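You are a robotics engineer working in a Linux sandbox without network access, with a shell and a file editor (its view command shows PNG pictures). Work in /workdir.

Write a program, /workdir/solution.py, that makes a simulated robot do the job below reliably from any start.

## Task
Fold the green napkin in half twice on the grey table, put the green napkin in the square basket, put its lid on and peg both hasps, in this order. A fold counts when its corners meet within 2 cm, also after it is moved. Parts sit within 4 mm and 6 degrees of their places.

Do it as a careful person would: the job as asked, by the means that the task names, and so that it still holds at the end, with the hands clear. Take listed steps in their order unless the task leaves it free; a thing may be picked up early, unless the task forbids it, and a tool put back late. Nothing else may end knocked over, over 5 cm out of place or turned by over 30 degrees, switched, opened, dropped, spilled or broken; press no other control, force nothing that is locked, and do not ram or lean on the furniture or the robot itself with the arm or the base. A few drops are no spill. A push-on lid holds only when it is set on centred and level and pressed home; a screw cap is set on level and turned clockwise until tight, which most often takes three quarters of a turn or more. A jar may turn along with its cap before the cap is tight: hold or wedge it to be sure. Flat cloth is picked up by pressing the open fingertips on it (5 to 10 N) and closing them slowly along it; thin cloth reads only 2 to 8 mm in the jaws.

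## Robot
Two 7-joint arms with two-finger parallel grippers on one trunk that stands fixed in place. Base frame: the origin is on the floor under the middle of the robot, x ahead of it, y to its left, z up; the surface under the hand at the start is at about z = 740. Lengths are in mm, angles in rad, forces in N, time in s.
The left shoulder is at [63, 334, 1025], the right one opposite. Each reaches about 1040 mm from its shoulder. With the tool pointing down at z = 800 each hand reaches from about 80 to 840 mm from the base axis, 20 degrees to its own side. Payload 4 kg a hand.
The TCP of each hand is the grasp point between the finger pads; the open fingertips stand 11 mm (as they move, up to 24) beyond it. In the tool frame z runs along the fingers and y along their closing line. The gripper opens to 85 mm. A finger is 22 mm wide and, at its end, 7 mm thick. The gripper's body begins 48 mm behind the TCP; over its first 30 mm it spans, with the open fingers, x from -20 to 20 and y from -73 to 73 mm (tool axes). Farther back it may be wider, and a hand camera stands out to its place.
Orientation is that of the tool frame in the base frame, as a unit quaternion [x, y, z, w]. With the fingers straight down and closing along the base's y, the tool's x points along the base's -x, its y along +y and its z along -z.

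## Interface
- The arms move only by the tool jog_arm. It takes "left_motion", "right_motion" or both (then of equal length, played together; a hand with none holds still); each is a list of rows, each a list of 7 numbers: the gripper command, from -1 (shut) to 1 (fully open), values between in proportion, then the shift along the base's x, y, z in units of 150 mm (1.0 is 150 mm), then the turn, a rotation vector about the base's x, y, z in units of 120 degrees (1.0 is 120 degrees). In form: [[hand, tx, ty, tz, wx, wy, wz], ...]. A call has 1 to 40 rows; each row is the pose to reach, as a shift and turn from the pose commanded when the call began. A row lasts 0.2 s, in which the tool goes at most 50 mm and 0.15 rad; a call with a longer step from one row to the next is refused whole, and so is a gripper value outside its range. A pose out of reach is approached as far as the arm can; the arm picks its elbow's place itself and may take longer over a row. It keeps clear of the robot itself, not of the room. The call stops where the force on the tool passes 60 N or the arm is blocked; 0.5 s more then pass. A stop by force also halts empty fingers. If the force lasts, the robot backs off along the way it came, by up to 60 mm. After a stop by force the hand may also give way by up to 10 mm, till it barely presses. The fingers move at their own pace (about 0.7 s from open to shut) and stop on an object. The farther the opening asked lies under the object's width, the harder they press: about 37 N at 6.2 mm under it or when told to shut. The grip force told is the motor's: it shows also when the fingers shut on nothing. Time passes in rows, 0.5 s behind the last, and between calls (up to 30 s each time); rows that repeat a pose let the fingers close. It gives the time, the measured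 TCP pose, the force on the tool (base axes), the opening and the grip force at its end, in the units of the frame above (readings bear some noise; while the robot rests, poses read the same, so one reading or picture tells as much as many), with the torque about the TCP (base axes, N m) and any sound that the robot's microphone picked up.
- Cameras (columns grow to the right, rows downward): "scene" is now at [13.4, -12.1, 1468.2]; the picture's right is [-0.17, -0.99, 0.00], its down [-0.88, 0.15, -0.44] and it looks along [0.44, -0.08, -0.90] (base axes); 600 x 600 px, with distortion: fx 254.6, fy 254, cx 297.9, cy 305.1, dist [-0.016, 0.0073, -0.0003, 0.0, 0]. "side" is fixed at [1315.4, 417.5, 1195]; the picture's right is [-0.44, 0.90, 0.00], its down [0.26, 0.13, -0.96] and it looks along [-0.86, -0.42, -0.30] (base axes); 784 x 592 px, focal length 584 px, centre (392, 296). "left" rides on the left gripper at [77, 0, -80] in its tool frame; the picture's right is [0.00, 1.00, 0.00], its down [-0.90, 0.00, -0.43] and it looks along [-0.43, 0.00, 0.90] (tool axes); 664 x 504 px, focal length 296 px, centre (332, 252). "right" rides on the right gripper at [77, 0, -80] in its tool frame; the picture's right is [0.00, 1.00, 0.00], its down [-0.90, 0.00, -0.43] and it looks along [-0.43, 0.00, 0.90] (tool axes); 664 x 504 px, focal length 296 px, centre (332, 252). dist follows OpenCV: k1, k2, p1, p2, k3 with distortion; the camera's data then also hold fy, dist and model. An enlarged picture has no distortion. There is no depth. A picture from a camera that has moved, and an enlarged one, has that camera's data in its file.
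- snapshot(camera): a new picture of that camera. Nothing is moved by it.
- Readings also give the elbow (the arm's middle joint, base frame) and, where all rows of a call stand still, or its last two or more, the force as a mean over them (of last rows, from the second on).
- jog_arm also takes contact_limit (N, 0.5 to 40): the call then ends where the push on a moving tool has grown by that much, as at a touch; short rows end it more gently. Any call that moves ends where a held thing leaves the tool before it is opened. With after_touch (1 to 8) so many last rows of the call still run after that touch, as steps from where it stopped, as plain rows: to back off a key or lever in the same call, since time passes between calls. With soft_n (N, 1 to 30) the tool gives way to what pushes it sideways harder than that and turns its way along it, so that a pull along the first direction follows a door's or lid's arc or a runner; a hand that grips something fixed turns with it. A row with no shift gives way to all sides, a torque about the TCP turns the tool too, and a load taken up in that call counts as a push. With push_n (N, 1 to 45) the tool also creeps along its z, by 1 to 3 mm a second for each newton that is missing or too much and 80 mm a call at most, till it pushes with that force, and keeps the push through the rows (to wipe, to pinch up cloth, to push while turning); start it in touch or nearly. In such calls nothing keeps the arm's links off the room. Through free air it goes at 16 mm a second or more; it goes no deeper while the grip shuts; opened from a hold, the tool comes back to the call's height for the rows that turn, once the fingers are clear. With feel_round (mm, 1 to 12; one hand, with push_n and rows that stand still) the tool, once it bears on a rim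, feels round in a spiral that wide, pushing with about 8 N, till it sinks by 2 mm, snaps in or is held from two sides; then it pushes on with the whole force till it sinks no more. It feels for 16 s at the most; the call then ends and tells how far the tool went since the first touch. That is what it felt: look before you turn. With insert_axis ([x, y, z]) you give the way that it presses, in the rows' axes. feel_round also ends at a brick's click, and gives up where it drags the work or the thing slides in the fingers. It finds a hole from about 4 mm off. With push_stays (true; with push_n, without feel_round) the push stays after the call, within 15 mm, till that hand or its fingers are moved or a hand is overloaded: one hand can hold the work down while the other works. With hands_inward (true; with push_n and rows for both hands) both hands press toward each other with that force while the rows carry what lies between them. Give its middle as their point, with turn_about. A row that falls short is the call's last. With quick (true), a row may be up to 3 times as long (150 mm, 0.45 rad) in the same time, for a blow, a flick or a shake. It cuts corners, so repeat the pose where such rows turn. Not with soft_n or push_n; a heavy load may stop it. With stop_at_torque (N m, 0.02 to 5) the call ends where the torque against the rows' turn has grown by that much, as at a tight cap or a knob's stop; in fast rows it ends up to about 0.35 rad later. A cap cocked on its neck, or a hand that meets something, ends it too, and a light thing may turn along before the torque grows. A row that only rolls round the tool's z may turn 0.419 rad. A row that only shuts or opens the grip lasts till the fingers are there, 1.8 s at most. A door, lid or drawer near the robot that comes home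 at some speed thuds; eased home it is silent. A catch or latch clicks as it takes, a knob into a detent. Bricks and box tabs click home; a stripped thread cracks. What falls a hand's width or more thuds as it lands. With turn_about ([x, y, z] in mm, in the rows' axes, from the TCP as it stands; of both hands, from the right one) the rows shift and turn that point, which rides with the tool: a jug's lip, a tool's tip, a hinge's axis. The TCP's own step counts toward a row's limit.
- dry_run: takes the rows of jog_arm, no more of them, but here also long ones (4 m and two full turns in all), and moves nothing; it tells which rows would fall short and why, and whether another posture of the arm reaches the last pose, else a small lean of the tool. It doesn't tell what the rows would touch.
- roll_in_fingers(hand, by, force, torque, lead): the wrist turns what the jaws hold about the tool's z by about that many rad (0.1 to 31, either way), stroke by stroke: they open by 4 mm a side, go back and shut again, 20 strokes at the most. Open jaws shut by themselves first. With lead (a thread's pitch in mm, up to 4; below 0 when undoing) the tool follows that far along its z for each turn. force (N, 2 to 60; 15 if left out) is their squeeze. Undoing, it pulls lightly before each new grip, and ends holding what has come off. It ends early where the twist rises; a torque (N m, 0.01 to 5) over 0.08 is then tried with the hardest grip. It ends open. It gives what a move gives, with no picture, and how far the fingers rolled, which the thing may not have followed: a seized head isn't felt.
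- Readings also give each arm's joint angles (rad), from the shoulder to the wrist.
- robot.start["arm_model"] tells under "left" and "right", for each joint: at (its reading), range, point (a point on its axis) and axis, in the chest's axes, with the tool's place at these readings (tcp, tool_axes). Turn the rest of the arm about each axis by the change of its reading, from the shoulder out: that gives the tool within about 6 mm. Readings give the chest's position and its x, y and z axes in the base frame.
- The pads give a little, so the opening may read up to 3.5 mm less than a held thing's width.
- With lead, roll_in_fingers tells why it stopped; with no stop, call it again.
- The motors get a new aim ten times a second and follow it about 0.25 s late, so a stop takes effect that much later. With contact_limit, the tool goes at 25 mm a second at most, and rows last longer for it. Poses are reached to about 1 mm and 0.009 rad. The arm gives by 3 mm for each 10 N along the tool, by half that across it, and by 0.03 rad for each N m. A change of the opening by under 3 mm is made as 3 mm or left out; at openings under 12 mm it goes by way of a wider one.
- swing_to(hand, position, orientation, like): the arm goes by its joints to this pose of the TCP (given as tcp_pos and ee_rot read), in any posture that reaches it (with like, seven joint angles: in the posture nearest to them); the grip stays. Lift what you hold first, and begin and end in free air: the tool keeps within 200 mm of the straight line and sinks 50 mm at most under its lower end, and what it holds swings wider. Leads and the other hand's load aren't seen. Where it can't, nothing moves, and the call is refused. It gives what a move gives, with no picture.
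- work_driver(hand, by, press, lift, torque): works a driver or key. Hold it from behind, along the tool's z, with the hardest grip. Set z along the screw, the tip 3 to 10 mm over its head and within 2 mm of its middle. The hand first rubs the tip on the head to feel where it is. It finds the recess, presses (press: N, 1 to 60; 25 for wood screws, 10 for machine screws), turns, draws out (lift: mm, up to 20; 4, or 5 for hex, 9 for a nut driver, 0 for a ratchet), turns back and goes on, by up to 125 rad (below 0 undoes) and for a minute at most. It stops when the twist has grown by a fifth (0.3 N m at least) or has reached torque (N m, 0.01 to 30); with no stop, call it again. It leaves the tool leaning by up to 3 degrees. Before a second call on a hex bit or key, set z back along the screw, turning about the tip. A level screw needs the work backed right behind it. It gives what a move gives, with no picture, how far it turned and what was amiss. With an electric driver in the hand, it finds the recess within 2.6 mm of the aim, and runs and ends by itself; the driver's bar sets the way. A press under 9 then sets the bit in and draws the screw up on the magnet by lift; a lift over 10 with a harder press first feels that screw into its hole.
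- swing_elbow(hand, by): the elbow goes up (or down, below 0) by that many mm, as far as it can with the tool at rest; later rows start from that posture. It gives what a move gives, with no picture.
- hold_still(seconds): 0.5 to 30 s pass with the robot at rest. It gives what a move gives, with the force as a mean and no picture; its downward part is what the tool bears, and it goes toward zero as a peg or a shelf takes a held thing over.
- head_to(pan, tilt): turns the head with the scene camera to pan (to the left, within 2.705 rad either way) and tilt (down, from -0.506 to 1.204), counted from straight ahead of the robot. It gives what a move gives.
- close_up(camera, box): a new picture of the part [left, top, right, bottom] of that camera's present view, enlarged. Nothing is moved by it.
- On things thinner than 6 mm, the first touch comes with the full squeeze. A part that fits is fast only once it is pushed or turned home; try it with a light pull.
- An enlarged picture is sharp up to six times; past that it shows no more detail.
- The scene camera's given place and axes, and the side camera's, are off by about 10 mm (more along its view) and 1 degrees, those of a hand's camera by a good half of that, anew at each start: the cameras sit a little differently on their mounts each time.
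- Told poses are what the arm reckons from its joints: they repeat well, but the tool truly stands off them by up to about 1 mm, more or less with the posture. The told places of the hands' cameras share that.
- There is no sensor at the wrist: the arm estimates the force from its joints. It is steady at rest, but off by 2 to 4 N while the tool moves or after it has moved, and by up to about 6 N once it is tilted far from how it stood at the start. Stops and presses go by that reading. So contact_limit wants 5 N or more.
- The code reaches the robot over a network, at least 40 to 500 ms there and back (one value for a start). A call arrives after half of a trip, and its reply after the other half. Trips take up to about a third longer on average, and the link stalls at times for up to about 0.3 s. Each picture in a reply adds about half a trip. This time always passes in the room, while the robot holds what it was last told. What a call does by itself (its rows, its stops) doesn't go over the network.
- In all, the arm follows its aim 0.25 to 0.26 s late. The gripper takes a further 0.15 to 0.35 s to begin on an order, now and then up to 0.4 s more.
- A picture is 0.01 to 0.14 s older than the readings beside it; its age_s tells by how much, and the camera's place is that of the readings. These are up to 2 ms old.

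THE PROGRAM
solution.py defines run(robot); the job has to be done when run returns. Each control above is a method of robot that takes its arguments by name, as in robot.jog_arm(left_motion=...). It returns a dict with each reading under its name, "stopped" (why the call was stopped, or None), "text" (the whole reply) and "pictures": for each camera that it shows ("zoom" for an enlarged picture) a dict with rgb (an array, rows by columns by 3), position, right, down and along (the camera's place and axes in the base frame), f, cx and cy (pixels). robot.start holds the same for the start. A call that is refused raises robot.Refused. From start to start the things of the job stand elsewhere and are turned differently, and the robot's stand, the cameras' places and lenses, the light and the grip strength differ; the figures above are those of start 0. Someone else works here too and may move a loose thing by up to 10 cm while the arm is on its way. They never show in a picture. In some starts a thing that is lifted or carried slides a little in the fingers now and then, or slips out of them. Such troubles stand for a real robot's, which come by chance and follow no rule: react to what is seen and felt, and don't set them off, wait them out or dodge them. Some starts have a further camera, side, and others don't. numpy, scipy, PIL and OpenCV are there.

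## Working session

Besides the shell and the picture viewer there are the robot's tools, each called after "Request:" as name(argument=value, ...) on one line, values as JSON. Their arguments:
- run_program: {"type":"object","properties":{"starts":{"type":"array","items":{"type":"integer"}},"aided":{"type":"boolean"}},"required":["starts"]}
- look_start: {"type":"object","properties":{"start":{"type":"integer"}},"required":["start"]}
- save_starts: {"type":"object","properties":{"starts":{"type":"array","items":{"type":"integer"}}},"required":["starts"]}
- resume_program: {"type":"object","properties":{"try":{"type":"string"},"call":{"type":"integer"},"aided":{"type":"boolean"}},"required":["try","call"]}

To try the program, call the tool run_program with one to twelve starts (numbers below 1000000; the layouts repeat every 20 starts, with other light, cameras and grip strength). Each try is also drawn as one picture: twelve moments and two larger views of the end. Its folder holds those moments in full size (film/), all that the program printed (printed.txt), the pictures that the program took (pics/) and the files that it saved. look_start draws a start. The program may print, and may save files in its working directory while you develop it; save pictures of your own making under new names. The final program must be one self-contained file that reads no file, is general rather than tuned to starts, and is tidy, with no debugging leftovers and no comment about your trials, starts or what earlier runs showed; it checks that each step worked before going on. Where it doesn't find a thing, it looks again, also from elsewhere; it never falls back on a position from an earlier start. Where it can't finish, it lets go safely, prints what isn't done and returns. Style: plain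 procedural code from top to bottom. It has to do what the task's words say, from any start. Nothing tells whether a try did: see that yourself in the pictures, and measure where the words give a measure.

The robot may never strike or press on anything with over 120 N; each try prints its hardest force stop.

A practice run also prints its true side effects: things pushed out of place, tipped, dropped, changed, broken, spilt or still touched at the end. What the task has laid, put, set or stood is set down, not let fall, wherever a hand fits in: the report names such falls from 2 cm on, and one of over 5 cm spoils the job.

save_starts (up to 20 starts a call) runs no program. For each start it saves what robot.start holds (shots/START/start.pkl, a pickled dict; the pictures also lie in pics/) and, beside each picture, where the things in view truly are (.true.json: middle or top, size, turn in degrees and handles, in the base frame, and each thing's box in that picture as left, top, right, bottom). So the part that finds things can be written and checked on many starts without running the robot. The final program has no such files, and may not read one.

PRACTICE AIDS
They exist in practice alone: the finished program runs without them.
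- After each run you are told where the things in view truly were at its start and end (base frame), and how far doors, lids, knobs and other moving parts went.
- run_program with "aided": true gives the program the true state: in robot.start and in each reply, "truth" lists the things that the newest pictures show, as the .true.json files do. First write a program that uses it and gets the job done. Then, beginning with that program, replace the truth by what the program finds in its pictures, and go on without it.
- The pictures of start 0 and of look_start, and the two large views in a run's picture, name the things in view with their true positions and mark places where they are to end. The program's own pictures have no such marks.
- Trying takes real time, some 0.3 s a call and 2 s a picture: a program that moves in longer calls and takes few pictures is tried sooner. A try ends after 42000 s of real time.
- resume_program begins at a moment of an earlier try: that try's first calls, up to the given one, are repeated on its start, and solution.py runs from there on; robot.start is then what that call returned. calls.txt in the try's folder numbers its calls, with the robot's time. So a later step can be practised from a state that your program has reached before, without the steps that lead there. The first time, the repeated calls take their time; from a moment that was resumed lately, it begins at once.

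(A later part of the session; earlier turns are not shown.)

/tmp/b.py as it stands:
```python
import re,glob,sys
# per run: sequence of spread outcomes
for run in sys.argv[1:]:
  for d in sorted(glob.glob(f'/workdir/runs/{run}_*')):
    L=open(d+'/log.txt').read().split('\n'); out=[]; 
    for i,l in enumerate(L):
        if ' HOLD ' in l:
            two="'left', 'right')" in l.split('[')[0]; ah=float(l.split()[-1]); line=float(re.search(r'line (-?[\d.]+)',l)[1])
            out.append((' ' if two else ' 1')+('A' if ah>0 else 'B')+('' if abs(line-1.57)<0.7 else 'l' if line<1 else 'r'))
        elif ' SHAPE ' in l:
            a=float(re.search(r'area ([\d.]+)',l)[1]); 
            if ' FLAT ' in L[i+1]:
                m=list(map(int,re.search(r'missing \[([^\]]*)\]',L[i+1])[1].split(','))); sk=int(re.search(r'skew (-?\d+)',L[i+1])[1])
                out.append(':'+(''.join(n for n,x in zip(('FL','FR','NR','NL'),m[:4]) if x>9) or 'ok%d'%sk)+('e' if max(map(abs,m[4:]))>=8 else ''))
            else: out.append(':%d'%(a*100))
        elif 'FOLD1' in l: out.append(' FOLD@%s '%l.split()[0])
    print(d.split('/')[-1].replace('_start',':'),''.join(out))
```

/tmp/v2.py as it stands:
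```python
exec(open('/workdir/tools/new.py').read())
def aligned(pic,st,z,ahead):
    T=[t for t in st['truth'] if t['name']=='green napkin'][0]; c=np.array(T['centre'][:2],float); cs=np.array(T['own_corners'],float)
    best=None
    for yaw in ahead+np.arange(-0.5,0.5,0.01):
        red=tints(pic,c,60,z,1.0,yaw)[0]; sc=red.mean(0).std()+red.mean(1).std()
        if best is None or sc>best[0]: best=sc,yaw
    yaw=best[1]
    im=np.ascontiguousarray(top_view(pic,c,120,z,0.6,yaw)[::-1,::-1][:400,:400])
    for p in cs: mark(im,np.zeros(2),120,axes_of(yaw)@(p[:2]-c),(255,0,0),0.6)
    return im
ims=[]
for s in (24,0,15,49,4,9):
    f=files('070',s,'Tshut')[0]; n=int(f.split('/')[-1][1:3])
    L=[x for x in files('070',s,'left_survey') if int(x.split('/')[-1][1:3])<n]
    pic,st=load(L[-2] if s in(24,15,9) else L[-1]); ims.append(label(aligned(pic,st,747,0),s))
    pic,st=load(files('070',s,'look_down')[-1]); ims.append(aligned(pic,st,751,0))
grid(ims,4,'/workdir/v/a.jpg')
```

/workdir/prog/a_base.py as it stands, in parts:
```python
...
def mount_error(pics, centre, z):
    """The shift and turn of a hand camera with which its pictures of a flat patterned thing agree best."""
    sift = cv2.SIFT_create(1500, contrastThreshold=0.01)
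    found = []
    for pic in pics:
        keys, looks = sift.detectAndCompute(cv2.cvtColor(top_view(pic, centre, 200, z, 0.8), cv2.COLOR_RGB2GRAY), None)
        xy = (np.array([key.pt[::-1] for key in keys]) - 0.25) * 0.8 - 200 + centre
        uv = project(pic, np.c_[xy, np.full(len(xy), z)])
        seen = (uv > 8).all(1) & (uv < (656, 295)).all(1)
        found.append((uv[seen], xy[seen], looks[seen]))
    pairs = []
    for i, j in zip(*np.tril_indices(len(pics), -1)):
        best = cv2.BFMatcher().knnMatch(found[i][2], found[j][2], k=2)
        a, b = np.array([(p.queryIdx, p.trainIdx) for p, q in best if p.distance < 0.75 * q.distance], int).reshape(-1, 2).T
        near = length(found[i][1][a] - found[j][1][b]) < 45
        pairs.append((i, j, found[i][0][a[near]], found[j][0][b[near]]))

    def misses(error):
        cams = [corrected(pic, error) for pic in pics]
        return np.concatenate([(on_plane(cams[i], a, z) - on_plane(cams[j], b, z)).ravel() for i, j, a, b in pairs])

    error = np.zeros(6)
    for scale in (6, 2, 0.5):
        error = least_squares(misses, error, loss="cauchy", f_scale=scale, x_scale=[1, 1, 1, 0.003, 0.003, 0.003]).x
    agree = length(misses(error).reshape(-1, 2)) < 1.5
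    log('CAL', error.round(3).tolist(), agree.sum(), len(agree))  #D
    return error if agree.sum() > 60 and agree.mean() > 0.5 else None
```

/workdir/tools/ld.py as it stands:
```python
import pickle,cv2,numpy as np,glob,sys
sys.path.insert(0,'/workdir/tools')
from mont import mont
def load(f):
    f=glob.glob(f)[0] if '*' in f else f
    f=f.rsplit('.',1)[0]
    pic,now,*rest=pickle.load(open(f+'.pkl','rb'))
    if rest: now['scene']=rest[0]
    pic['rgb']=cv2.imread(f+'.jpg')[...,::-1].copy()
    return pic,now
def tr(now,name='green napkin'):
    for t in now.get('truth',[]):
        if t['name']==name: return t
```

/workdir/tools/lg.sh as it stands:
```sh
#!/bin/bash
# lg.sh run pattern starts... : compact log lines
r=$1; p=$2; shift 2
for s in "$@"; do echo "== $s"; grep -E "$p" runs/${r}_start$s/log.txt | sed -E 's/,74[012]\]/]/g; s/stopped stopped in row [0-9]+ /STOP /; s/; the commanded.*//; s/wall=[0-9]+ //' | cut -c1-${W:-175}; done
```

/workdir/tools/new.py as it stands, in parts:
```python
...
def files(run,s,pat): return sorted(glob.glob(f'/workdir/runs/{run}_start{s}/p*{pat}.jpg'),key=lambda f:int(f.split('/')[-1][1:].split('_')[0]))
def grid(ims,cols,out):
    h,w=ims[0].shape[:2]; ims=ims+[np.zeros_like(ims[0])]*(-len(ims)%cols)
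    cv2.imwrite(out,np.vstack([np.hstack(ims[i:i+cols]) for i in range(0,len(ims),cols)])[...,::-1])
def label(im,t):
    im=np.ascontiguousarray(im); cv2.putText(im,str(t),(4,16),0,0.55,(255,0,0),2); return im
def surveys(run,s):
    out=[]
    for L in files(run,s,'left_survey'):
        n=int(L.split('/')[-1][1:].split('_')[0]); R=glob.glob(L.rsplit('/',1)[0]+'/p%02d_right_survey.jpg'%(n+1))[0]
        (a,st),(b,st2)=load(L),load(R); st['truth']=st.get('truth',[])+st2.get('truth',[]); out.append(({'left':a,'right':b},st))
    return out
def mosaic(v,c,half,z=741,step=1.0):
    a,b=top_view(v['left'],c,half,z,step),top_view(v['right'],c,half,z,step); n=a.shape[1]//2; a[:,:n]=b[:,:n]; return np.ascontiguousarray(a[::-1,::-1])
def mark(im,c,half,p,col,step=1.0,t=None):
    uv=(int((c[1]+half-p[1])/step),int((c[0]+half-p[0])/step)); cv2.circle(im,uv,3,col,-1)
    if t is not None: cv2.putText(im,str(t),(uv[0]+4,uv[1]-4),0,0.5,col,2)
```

View /workdir/v/a.jpg

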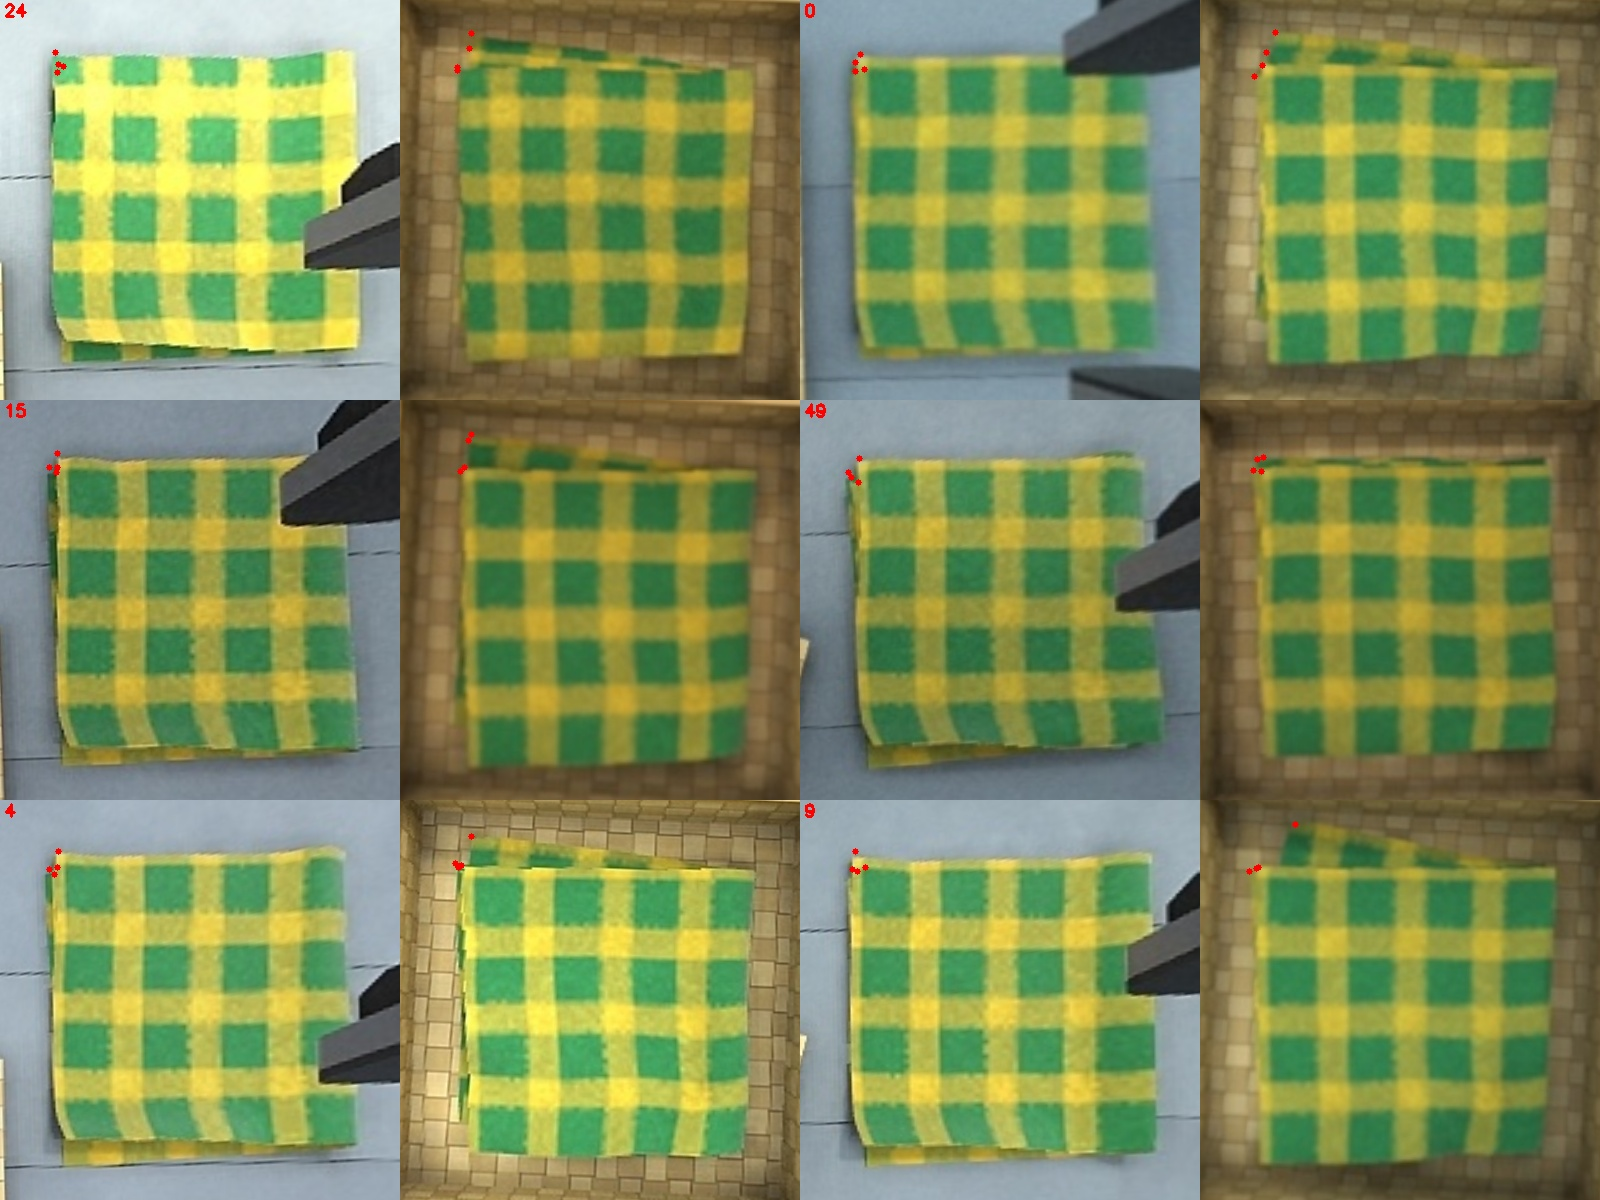

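```bash
cd /workdir; W=200 tools/lg.sh 065 "PACKET|SCOOP" 4 24 64 9 49 11 10 17 0 15 8 12 | sed -E 's/share //; s/contrast //; s/ T \[\[.*//; s/top \[[0-9,-]*\] //; s/l \[[^|]*\| //; s/lie .* MEET/MEET/; s/ q7.*//' ; W=200 tools/lg.sh 053 "PACKET|SCOOP" 4 24 64 9 49 69 10 17 0 15 8 12 | sed -E 's/share //; s/contrast //; s/ T \[\[.*//; s/top \[[0-9,-]*\] //; s/l \[[^|]*\| //; s/lie .* MEET/MEET/; s/ q7.*//'
```

```text
== 4
 204 PACKET 1.02 0.11 MEET 21/21 D[686,270] CBA [4,7,1] [7,8,1] [19,8,4]
 218 SCOOP r [612.5,141.1,766.1] F[-2,-3,7] w11.2 g28
 232 PACKET 1.03 0.12 MEET 23/23 D[646,-186,748] CBA [1,1,1] [1,1,2] [18,-14,2]
== 24
 249 PACKET 1.01 0.10 MEET 16/16 D[684,277] CBA [2,4,0] [2,9,2] [12,10,5]
 265 SCOOP r [611.6,146.9,766.1] F[0,-3,7] w11.6 g24
 282 PACKET 1.01 0.07 MEET 85/85 D[643,-183,749] CBA [1,1,2] [2,-69,9] [12,-83,0]
== 64
 212 PACKET 1.01 0.12 MEET 20/20 D[689,268] CBA [4,8,0] [2,15,1] [12,16,4]
 227 SCOOP r [610.1,146.4,766.4] F[1,-3,6] w9.4 g41
 243 PACKET 1.05 0.05 MEET 42/42 D[649,-194,748] CBA [3,-2,1] [2,0,2] [31,-28,-1]
 431 PACKET 1.02 0.12 MEET 20/19 D[687,274] CBA [6,0,1] [4,16,0] [13,-1,4]
 445 SCOOP r [609.0,147.5,765.5] F[0,-3,8] w2.3 g40
 454 PACKET 0.97 0.09 MEET 32/32 D[692,288] CBA [5,-1,1] [6,6,2] [11,-26,4]
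== 9
 262 PACKET 0.98 0.12 MEET 15/14 D[647,231] CBA [5,4,0] [-2,13,1] [9,11,4]
 277 SCOOP r [571.6,104.9,766.2] F[1,-3,8] w11.9 g22
 292 PACKET 1.03 0.13 MEET 28/28 D[641,-193,751] CBA [3,2,1] [-4,4,2] [19,-13,-1]
 525 PACKET 1.00 0.12 MEET 27/27 D[649,229] CBA [5,2,0] [-1,27,0] [7,11,3]
 540 SCOOP r [576.9,104.9,766.0] F[1,-6,7] w13.0 g25
 556 PACKET 1.03 0.10 MEET 39/38 D[646,-188,746] CBA [5,2,0] [-5,18,8] [7,-19,3]
== 49
 176 PACKET 1.00 0.12 MEET 16/16 D[649,225] CBA [-2,10,0] [2,8,0] [14,8,1]
 190 SCOOP r [573.2,98.6,765.6] F[2,-1,7] w3.6 g7
 207 PACKET 1.02 0.06 MEET 40/40 D[646,-192,747] CBA [-2,0,1] [-1,0,2] [23,-30,1]
 415 PACKET 0.98 0.12 MEET 15/15 D[648,233] CBA [5,-1,0] [3,6,0] [15,0,2]
 430 SCOOP r [571.6,100.1,766.1] F[2,-3,7] w14.5 g24
 445 PACKET 1.00 0.13 MEET 15/14 D[645,-190,746] CBA [2,0,1] [1,-6,2] [9,-11,5]
== 11
 570 PACKET 0.99 0.12 MEET 12/11 D[585,292] CBA [-2,7,1] [-6,9,2] [3,9,7]
 583 SCOOP r [503.4,162.1,766.1] F[2,-4,8] w12.0 g21
 598 PACKET 1.05 0.05 MEET 43/43 D[579,-144,753] CBA [1,0,1] [-2,1,2] [28,-30,-3]
== 10
 205 PACKET 0.99 0.13 MEET 13/12 D[599,206] CBA [2,4,0] [2,7,1] [11,5,4]
 217 SCOOP r [521.6,77.2,765.4] F[1,2,9] w6.4 g18
 233 PACKET 1.06 0.05 MEET 44/44 D[614,-225,747] CBA [2,-2,1] [1,-2,2] [31,-31,0]
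 582 PACKET 1.00 0.12 MEET 24/24 D[599,208] CBA [2,-1,1] [1,16,0] [11,-6,0]
 596 SCOOP r [517.1,78.3,765.3] F[3,1,7] w11.6 g28
 610 PACKET 1.00 0.09 MEET 73/70 D[618,-220,746] CBA [1,-1,3] [0,2,4] [-7,-67,24]
== 17
 286 PACKET 0.97 0.13 MEET 11/11 D[596,277] CBA [3,-2,0] [0,4,3] [2,-7,4]
 300 SCOOP r [514.8,137.9,765.5] F[0,-3,9] w10.3 g38
 314 PACKET 0.97 0.14 MEET 20/20 D[564,-165,746] CBA [0,0,1] [-6,2,4] [-13,-15,5]
 522 PACKET 0.95 0.13 MEET 17/16 D[596,277] CBA [1,4,1] [-11,11,6] [3,8,5]
 537 SCOOP r [510.6,147.4,765.5] F[0,-3,7] w9.9 g38
 552 PACKET 1.03 0.13 MEET 40/39 D[555,-160,748] CBA [2,1,1] [-13,2,11] [19,-21,-1]
== 0
 264 PACKET 0.99 0.12 MEET 18/17 D[586,197] CBA [-5,4,0] [0,7,0] [12,5,6]
 277 SCOOP r [504.2,67.8,765.7] F[0,-5,7] w10.3 g34
 292 PACKET 1.05 0.12 MEET 35/35 D[594,-225,748] CBA [0,0,1] [7,2,2] [27,-23,2]
== 15
 186 PACKET 0.97 0.13 MEET 18/18 D[604,281] CBA [3,8,0] [-7,17,0] [0,14,4]
 200 SCOOP r [521.6,160.0,765.6] F[-1,-2,6] w10.5 g32
 214 PACKET 1.08 0.05 MEET 57/57 D[574,-184,746] CBA [1,1,7] [-8,4,7] [26,-41,3]
 442 PACKET 0.98 0.12 MEET 28/28 D[604,287] CBA [2,-3,1] [-11,22,5] [5,8,3]
 454 SCOOP r [519.5,165.0,765.1] F[0,-2,8] w3.9 g8
 470 PACKET 0.90 0.13 MEET 23/22 D[554,-188,746] CBA [-1,-5,1] [-20,6,7] [-6,-8,6]
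== 8
 179 PACKET 0.97 0.12 MEET 19/19 D[628,203] CBA [-1,-1,0] [0,18,1] [10,5,2]
 194 SCOOP r [542.6,82.6,766.0] F[0,-5,6] w13.2 g35
 208 PACKET 1.04 0.05 MEET 46/46 D[588,-238,746] CBA [-6,-19,2] [8,-14,4] [17,-42,1]
 372 PACKET 0.97 0.12 MEET 20/20 D[626,201] CBA [2,2,1] [1,19,3] [14,4,1]
 385 SCOOP r [542.7,80.1,764.9] F[-1,-3,8] w2.8 g38
 400 PACKET 1.04 0.04 MEET 37/37 D[602,-251,746] CBA [-1,-22,3] [7,-17,6] [14,-34,1]
 570 PACKET 0.99 0.12 MEET 18/17 D[619,208] CBA [3,2,1] [6,2,1] [16,-5,4]
 583 SCOOP r [543.1,76.5,765.9] F[-1,-1,6] w8.4 g31
 598 PACKET 1.05 0.07 MEET 48/48 D[555,-232,746] CBA [5,2,0] [6,2,1] [32,-35,0]
== 12
== 4
 272 PACKET 1.03 0.11 MEET 19/18 D[671,270] CBA [6,6,1] [8,-1,1] [18,-2,5]
 303 PACKET 1.02 0.11 MEET 15/14 D[672,270] CBA [6,6,1] [8,-1,1] [14,-2,5]
 315 SCOOP r [543.7,133.6,766.4] F[-3,-1,8] w2.9 g27
 330 PACKET 1.00 0.12 MEET 19/19 D[665,-221,749] CBA [-2,8,1] [-14,8,-1] [-10,-9,3]
== 24
 251 PACKET 1.04 0.10 MEET 18/18 D[673,272] CBA [3,2,2] [7,-4,1] [17,-6,4]
 290 PACKET 1.03 0.11 MEET 17/17 D[673,272] CBA [3,3,2] [7,-4,1] [15,-7,4]
 303 SCOOP r [543.4,133.7,766.1] F[-1,0,8] w2.8 g25
 320 PACKET 0.92 0.12 MEET 15/15 D[641,-191,749] CBA [2,4,1] [-13,2,-1] [-11,1,1]
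== 64
 210 PACKET 1.03 0.12 MEET 17/17 D[676,272] CBA [-3,1,0] [2,-2,1] [13,-4,2]
 235 PACKET 1.03 0.12 MEET 15/15 D[676,272] CBA [-3,1,1] [2,-2,1] [11,-5,3]
 246 SCOOP r [542.7,130.5,766.5] F[-3,-3,8] w4.3 g8
 262 PACKET 0.99 0.13 MEET 17/16 D[662,-204,749] CBA [-7,6,0] [-13,9,0] [-16,2,3]
== 9
 309 PACKET 1.01 0.12 MEET 17/16 D[676,230] CBA [-2,2,2] [0,-6,2] [11,-8,4]
 345 PACKET 1.02 0.12 MEET 15/15 D[676,230] CBA [-2,1,2] [0,-7,2] [9,-9,3]
 357 SCOOP r [537.4,87.3,766.2] F[0,-1,9] w2.5 g8
 372 PACKET 1.01 0.13 MEET 23/23 D[657,-191,749] CBA [-10,8,4] [-19,6,4] [-19,-12,1]
== 49
 255 PACKET 1.01 0.11 MEET 20/19 D[673,230] CBA [0,6,1] [7,-2,1] [15,-5,8]
 292 PACKET 1.01 0.12 MEET 18/17 D[673,230] CBA [0,6,1] [7,-3,1] [12,-6,8]
 305 SCOOP r [540.9,90.7,766.2] F[-1,-1,9] w5.3 g5
 321 PACKET 1.00 0.13 MEET 11/10 D[655,-213,746] CBA [-6,7,0] [-9,4,1] [-10,-1,5]
== 69
 198 PACKET 1.00 0.11 MEET 26/26 D[672,233] CBA [4,-1,0] [8,-4,2] [18,-19,2]
 220 PACKET 1.00 0.11 MEET 41/41 D[672,230] CBA [4,-2,0] [8,-5,3] [28,-30,0]
== 10
 343 PACKET 1.00 0.12 MEET 14/14 D[674,211] CBA [1,-2,0] [-3,4,1] [5,-7,1]
 375 PACKET 1.01 0.12 MEET 13/13 D[674,211] CBA [1,-2,0] [-3,4,1] [4,-7,1]
 386 SCOOP r [533.8,67.0,765.7] F[-1,2,8] w3.5 g14
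 400 PACKET 0.99 0.13 MEET 19/19 D[622,-244,747] CBA [-2,5,5] [-16,11,0] [-12,3,3]
== 17
 329 PACKET 1.00 0.12 MEET 9/8 D[675,275] CBA [-1,3,1] [-3,-2,2] [5,-3,3]
 362 PACKET 1.00 0.12 MEET 7/7 D[675,275,743] CBA [-1,3,1] [-3,-2,2] [3,-3,3]
 374 SCOOP r [536.4,135.0,766.0] F[-3,-2,8] w2.7 g16
 388 PACKET 1.02 0.13 MEET 20/19 D[557,-171,754] CBA [-4,2,-2] [-19,5,-6] [-17,-5,-4]
== 0
 270 PACKET 1.02 0.12 MEET 30/30 D[642,202] CBA [1,3,0] [-11,11,0] [14,-5,4]
 293 PACKET 1.02 0.12 MEET 29/29 D[642,202] CBA [1,3,0] [-11,10,1] [14,-5,4]
 304 SCOOP r [514.5,61.8,766.1] F[-3,-3,9] w3.2 g26
 318 PACKET 0.99 0.13 MEET 23/23 D[611,-245,748] CBA [-7,4,0] [-20,12,1] [-10,0,4]
== 15
== 8
 215 PACKET 1.01 0.12 MEET 10/9 D[673,205] CBA [4,2,1] [4,-2,2] [9,-1,5]
 248 PACKET 1.01 0.12 MEET 10/8 D[673,205] CBA [4,1,1] [4,-2,2] [8,-2,5]
 261 SCOOP r [538.3,65.1,766.1] F[-2,0,7] w2.8 g38
 276 PACKET 1.03 0.13 MEET 24/24 D[596,-266,746] CBA [-9,1,1] [-23,7,2] [-22,5,6]
== 12
```

```bash
cd /workdir; for s in 4 64 9 49 11 10 0 15; do echo "== $s"; grep -E "PACKET|Tshut|HAULED" runs/065_start$s/log.txt | head -4 | sed -E 's/PACKET.*MEET/MEET/; s/wall=[0-9]+ //' | cut -c1-130; done; for r in 060 062 063; do echo == $r; grep -E " Z |SCOOP|TOP|HAUL" runs/${r}_start64/log.txt | sed -E 's/wall=[0-9]+ //; s/l \[[^|]*\| //; s/ tip \[.*\] w/ w/' | cut -c1-120; done
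cat > /tmp/v3.py <<'E'
exec(open('/workdir/tools/new.py').read())
exec(open('/tmp/v2.py').read().split('ims=[]')[0].split('\n',1)[1])
ims=[]
for s in (64,49,10,0):
    f=files('065',s,'Tshut')[0]; n=int(f.split('/')[-1][1:3])
    L=[x for x in files('065',s,'left_survey') if int(x.split('/')[-1][1:3])<n]
    pic,st=load(L[-1]); ims.append(label(aligned(pic,st,747,0),s))
    pic,st=load(f); ims.append(cv2.resize(pic['rgb'][0:504,80:584],(400,400),interpolation=cv2.INTER_AREA))
    pic,st=load([x for x in files('065',s,'look_down') if int(x.split('/')[-1][1:3])>n][0]); ims.append(aligned(pic,st,751,0))
grid(ims,3,'/workdir/v/a.jpg')
E
python /tmp/v3.py
```

```text
== 4
 204 MEET 21/21 D[686,270,741] CBA [4,7,1] [7,8,1] [19,8,4]
 218 ## Tshut p30 50.4/11.2 T [[708,278,744],[693,292,745],[690,290,743],[687,284,742]] top26
 228 HAULED r [567.7,-332.0,779.9] F[-1,2,5] w9.5 g28 q7 -0.3
 232 MEET 23/23 D[646,-186,748] CBA [1,1,1] [1,1,2] [18,-14,2]
== 64
 212 MEET 20/20 D[689,268,741] CBA [4,8,0] [2,15,1] [12,16,4]
 227 ## Tshut p30 50.3/9.4 T [[704,285,744],[691,297,742],[693,289,742],[690,281,741]] top24
 237 HAULED r [566.2,-330.4,780.4] F[-1,1,5] w2.7 g16 q7 -0.3
 243 MEET 42/42 D[649,-194,748] CBA [3,-2,1] [2,0,2] [31,-28,-1]
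== 9
 262 MEET 15/14 D[647,231,741] CBA [5,4,0] [-2,13,1] [9,11,4]
 277 ## Tshut p34 50.4/11.9 T [[669,234,744],[657,243,742],[663,234,741],[658,230,741]] top26
 288 HAULED r [580.5,-344.9,778.1] F[2,2,3] w8.6 g25 q7 -0.2
 292 MEET 28/28 D[641,-193,751] CBA [3,2,1] [-4,4,2] [19,-13,-1]
== 49
 176 MEET 16/16 D[649,225,741] CBA [-2,10,0] [2,8,0] [14,8,1]
 190 ## Tshut p26 50.3/3.6 T [[673,217,742],[659,234,741],[655,236,741],[657,226,741]] top28
 201 HAULED r [580.5,-345.8,778.2] F[2,1,2] w3.6 g7 q7 -0.2
 207 MEET 40/40 D[646,-192,747] CBA [-2,0,1] [-1,0,2] [23,-30,1]
== 11
 570 MEET 12/11 D[585,292,742] CBA [-2,7,1] [-6,9,2] [3,9,7]
 583 ## Tshut p54 50.0/12.0 T [[592,301,748],[580,312,746],[584,310,745],[586,303,742]] top22
 594 HAULED r [547.6,-305.2,780.5] F[1,1,6] w3.2 g24 q7 -0.0
 598 MEET 43/43 D[579,-144,753] CBA [1,0,1] [-2,1,2] [28,-30,-3]
== 10
 205 MEET 13/12 D[599,206,741] CBA [2,4,0] [2,7,1] [11,5,4]
 217 ## Tshut p30 50.5/6.4 T [[618,205,745],[607,217,742],[607,214,741],[605,211,741]] top31
 228 HAULED r [574.6,-380.7,778.5] F[0,3,4] w3.2 g6 q7 -0.1
 233 MEET 44/44 D[614,-225,747] CBA [2,-2,1] [1,-2,2] [31,-31,0]
== 0
 264 MEET 18/17 D[586,197,741] CBA [-5,4,0] [0,7,0] [12,5,6]
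 277 ## Tshut p36 50.4/10.3 T [[604,200,747],[593,207,742],[587,205,741],[592,201,741]] top24
 287 HAULED r [562.3,-390.2,778.4] F[0,0,3] w8.7 g28 q7 -0.0
 292 MEET 35/35 D[594,-225,748] CBA [0,0,1] [7,2,2] [27,-23,2]
== 15
 186 MEET 18/18 D[604,281,741] CBA [3,8,0] [-7,17,0] [0,14,4]
 200 ## Tshut p28 50.1/10.5 T [[607,299,746],[596,317,742],[606,309,741],[604,300,741]] top29
 210 HAULED r [462.6,-315.0,779.7] F[0,2,6] w3.9 g10 q7 -0.3
 214 MEET 57/57 D[574,-184,746] CBA [1,1,7] [-8,4,7] [26,-41,3]
== 060
 211 Z start side MEET 17/17 D[689,268,744] CBA [-11,2,-1] [-16,5,-2] [-13,4,-2] w50.3/50.3
 223 SCOOP r [589.2,130.9,766.4] F[-1,-4,8] w3.1 g10 q7 -0.8
 223 Z shut side MEET 17/17 D[680,267,742] CBA [-4,1,0] [2,-2,1] [11,-6,3] w50.3/3.1
 228 Z wall side MEET 17/17 D[675,-78,746] CBA [-3,-8,-3] [-3,-11,-2] [7,-15,-1] w50.3/2.3
 230 Z over side MEET 22/19 D[665,-117,756] CBA [1,-15,5] [-1,-18,11] [7,-18,10] w50.3/2.3
 232 Z down side MEET 21/20 D[664,-179,755] CBA [3,-17,-9] [-2,-20,-7] [3,-20,-5] w50.3/2.7
 238 TOP end MEET 22/21 D[662,-180,755] CBA [3,-18,-9] [-2,-21,-7] [3,-21,-5]
== 062
 211 Z start side MEET 17/17 D[673,273,742] CBA [3,-1,0] [5,-3,1] [16,-5,2] w50.3/50.3
 224 SCOOP r [589.6,128.3,765.2] F[-1,-4,8] w3.9 g8 q7 -0.7
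 224 Z shut side MEET 15/15 D[668,274,742] CBA [-3,0,1] [2,-2,2] [11,-5,3] w50.3/3.9
 229 Z wall side MEET 15/15 D[662,-60,744] CBA [-3,1,0] [-3,-7,0] [5,-12,0] w50.3/3.5
 232 Z down side MEET 17/17 D[665,-172,754] CBA [-3,-2,-1] [-11,-10,-3] [-6,-16,-3] w50.3/3.9
 237 TOP end MEET 19/19 D[663,-175,751] CBA [-3,-2,-1] [-11,-12,-2] [-6,-18,-1]
== 063
 211 Z start side MEET 17/17 D[673,273,742] CBA [3,-1,0] [5,-3,1] [16,-5,2] w50.3/50.3
 223 SCOOP r [588.9,128.7,765.1] F[0,-3,7] w3.1 g16 q7 -0.7
 223 Z shut side MEET 17/17 D[664,279,743] CBA [-3,0,0] [3,-2,1] [12,-8,2] w50.3/3.1
 230 Z wall side MEET 31/26 D[653,-143,750] CBA [0,-4,4] [-20,13,13] [-14,16,22] w50.3/3.1
 233 Z down side MEET 34/34 D[677,-188,752] CBA [4,-6,-2] [-29,3,-4] [-20,-1,-2] w50.3/3.1
 238 TOP end MEET 34/34 D[678,-192,752] CBA [3,-5,-2] [-30,3,-4] [-21,-1,-2]
```

View /workdir/v/a.jpg

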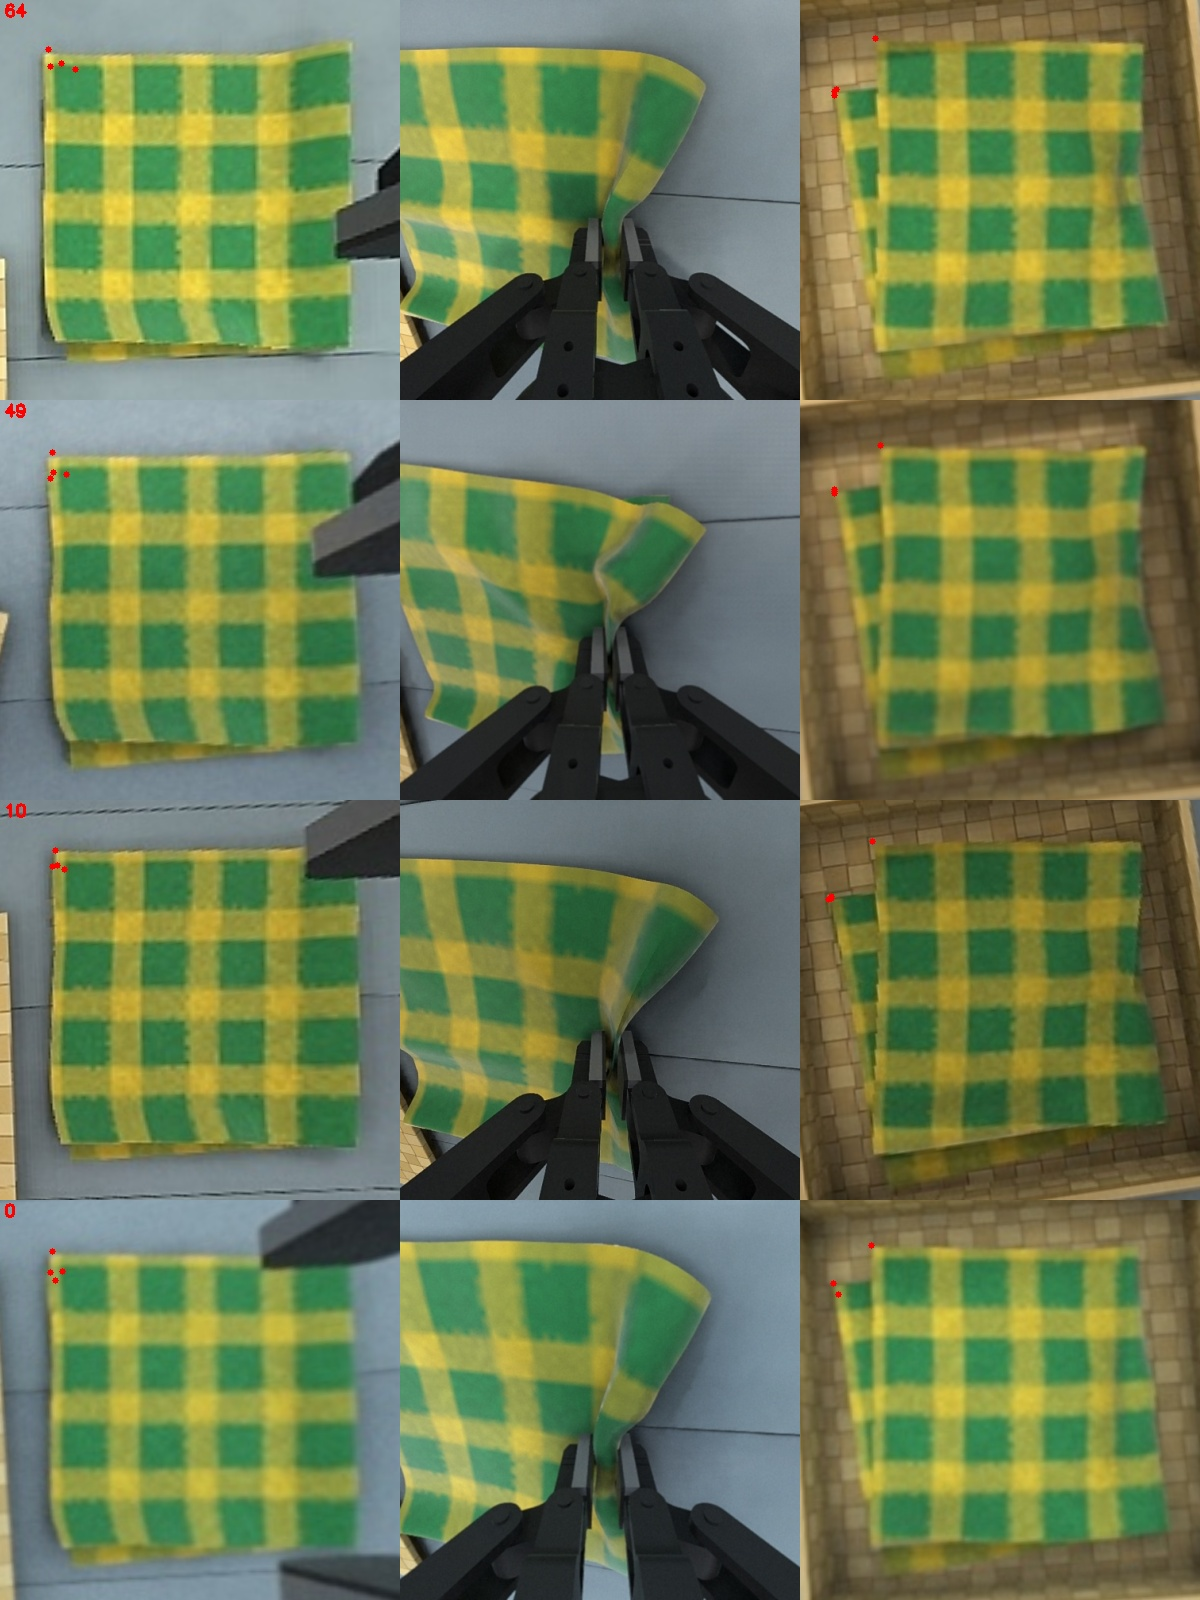

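```bash
cd /workdir; python - <<'E'
s=open('/tmp/b.py').read()
s=s.replace("        elif ' SHAPE ' in l:","        elif ' LAY ' in l: out.append('/'+l.split()[-1])\n        elif ' SHAPE ' in l:")
open('/workdir/tools/b.py','w').write(s)
E
python tools/b.py 070; cat > /tmp/v4.py <<'E'
exec(open('/workdir/tools/new.py').read())
run=sys.argv[1]; ims=[]
for s in sys.argv[2:]:
    s,a,b=(list(map(int,s.split(':')))+[1,99])[:3] if ':' in s else (int(s),1,99)
    for i,(v,st) in list(enumerate(surveys(run,s)))[a:b]:
        T=[t for t in st['truth'] if t['name']=='green napkin']
        if not T: continue
        cs=np.array(T[0]['own_corners'],float)
        if np.ptp(cs[:,:2],axis=0).max()<60: continue
        c=np.array(T[0]['centre'][:2],float); im=mosaic(v,c,215,741,1.35)
        for p in cs: mark(im,c,215,p,(255,0,0),1.35)
        ims.append(label(im,'%d #%d t%.0f'%(s,i,st['t'])))
grid(ims,5,'/workdir/v/a.jpg'); print(len(ims))
E
cp /tmp/v4.py tools/surv.py; python tools/surv.py 070 12 11 10
```

```text
070:0 :28 A/1:75 Bl/1:84 A/0:ok3 FOLD@170 
070:1 :26 A/1:78 B/0:ok-12 Br/0:FR Br/1:NR A/0:ok-4:ok-4 FOLD@273 
070:10 :28 A/1:86 Bl/0:88 A/0:95 B/1:NR A/0:ok6:ok6 FOLD@259 
070:11 :21 A/0:66 Br:66 B/0:91 Br/0:95 Bl/1:89 Br/1:93 Bl/0:FL Bl/0:ok7:ok7 FOLD@344 
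070:12 :25 A/1:73 Bl/0:NL A/0:90 B/0:93 A/1:82 B/1:77 A/1:87 B/0
070:15 :31 Bl/1:71 A/0:95 Br/0:FL Bl/0:NL A/0:ok2:ok3 FOLD@262 
070:17 :24 A/1:57 Br/1:94 Br/1:90 A/1:ok-5 Br/0:ok1 FOLD@254 
070:24 :35 A/1:86 Br/1:94 A/1:81 B/0:ok6 FOLD@264 
070:4 :35 A/1:81 Bl/1:86 A/0:ok3 FOLD@182 
070:49 :31 A/1:68 Bl/0:ok5 FOLD@158 
070:8 :32 A/1:88 B/0:ok-6 Br/1:ok12 FOLD@198 
070:9 :31 A/1:79 Bl/0:NL A/1:95 B/1:ok3:ok3 FOLD@216 
22
```

View /workdir/v/a.jpg

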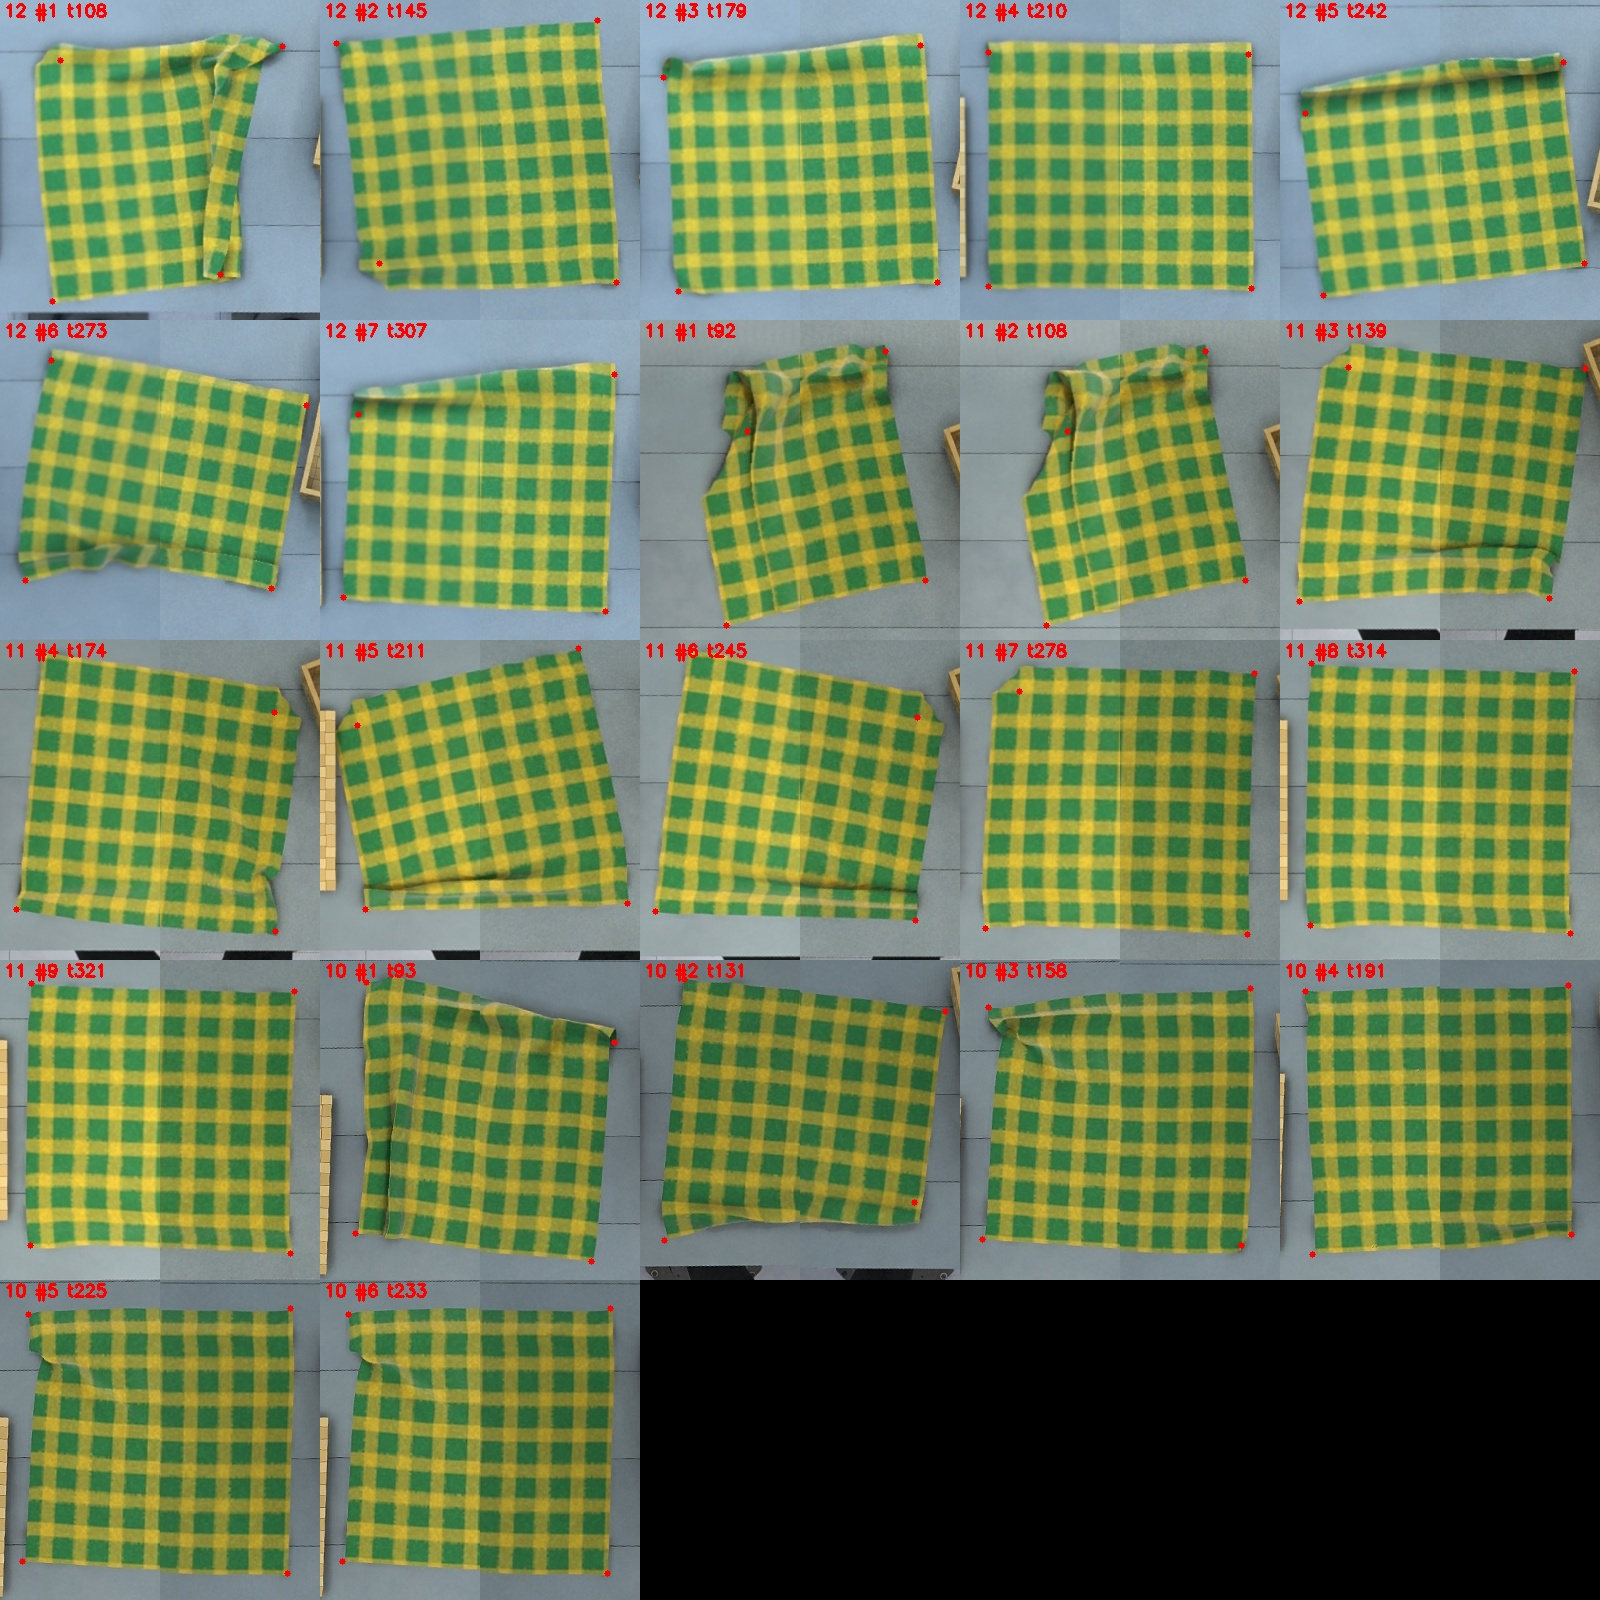

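```bash
cd /workdir; for d in runs/0[3-6]*_start*; do head -1 $d/log.txt 2>/dev/null | grep -o "'sweep': ([^)]*)" | sed "s|^|$(basename $d | cut -c1-3) |"; done | sort | uniq -c; for r in $(ls -d runs/0[2-6]*_start* | cut -c6-8 | uniq); do d=$(ls -d runs/${r}_start* | head -1); [ -f $d/solution.py ] && echo "$r $(ls -d runs/${r}_start* | wc -l) $(grep -E 'rows = \[\(0, 0\)\]|end - ahead \*' $d/solution.py | tr -s ' ' | tr '\n' '|' | cut -c1-260)"; done | awk '{k=$0; sub(/^[0-9]+ [0-9]+ /,"",k); if (k!=p) print; p=k}'
```

```text
     12 065 'sweep': (14, 23, 32, 41, 50)
022 12  path = ((start + ahead * 60, 1062), (start + ahead * 140, 1015), (end, 770), (end, 760), (end - ahead * 18, 745))| rows = [(0, 0)] * 3 + [(w / 2, w) for w in (14, 23, 32, 41, 50)] + [(37, 50), (48, 50)]|
025 12  path = ((start + ahead * 45, 1055), (start + ahead * 125, 1010), (end, 770), (end, 760), (end - ahead * 18, 745))| rows = [(0, 0)] * 3 + [(w / 2, w) for w in (14, 23, 32, 41, 50)] + [(40, 50), (55, 50), (70, 50)]|
052 1  path = ((start + ahead * 45, 1055), (start + ahead * 125, 1010), (end, 770), (end, 760), (end - ahead * 18, 745))| rows = [(0, 0)] * 3 + [(w / 2, w) for w in (14, 23, 32, 41, 50)] + [(40, 50), (55, 50), (70, 50)]| rows = [(0, 0)] * 3 + [(w / 2, w) for w in (1
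053 12  path += [(end, 770), (end, 760), (end - ahead * 18, 745)]| rows = [(0, 0)] * 3 + [(w / 2, w) for w in (14, 23, 32, 41, 50)] + [(40, 50), (55, 50), (70, 50)]|
054 1  path += [(end, 770), (end, 760), (end - ahead * 18, 745)]| rows = [(0, 0)] * 3 + [(w / 2, w) for w in (14, 23, 32, 41, 50)] + [(40, 50), (55, 50), (70, 50)]| rows = [(0, 0)] * 3 + [(w / 2, w) for w in (14, 23, 32, 41, 50)] + [(25, 50)] * 2|
055 1  path += [(end, 770), (end, 760), (end - ahead * 18, 745)]| rows = [(0, 0)] * 3 + [(w / 2, w) for w in (14, 23, 32, 41, 50)] + [(40, 50), (55, 50), (70, 50)]|
065 12  path += [(end, 770), (end, 760), (end - ahead * 18, 744)]| rows = [(0, 0)] * 4 + [(w / 2, w) for w in V['sweep']] + [(x, V['sweep'][-1]) for x in (40, 55, 70)]|
066 1 
068 1  path += [(end, 770), (end, 760), (end - ahead * 18, 744)]| rows = [(0, 0)] * 4 + [(w / 2, w) for w in V['sweep']] + [(x, V['sweep'][-1]) for x in (40, 55, 70)]|
```

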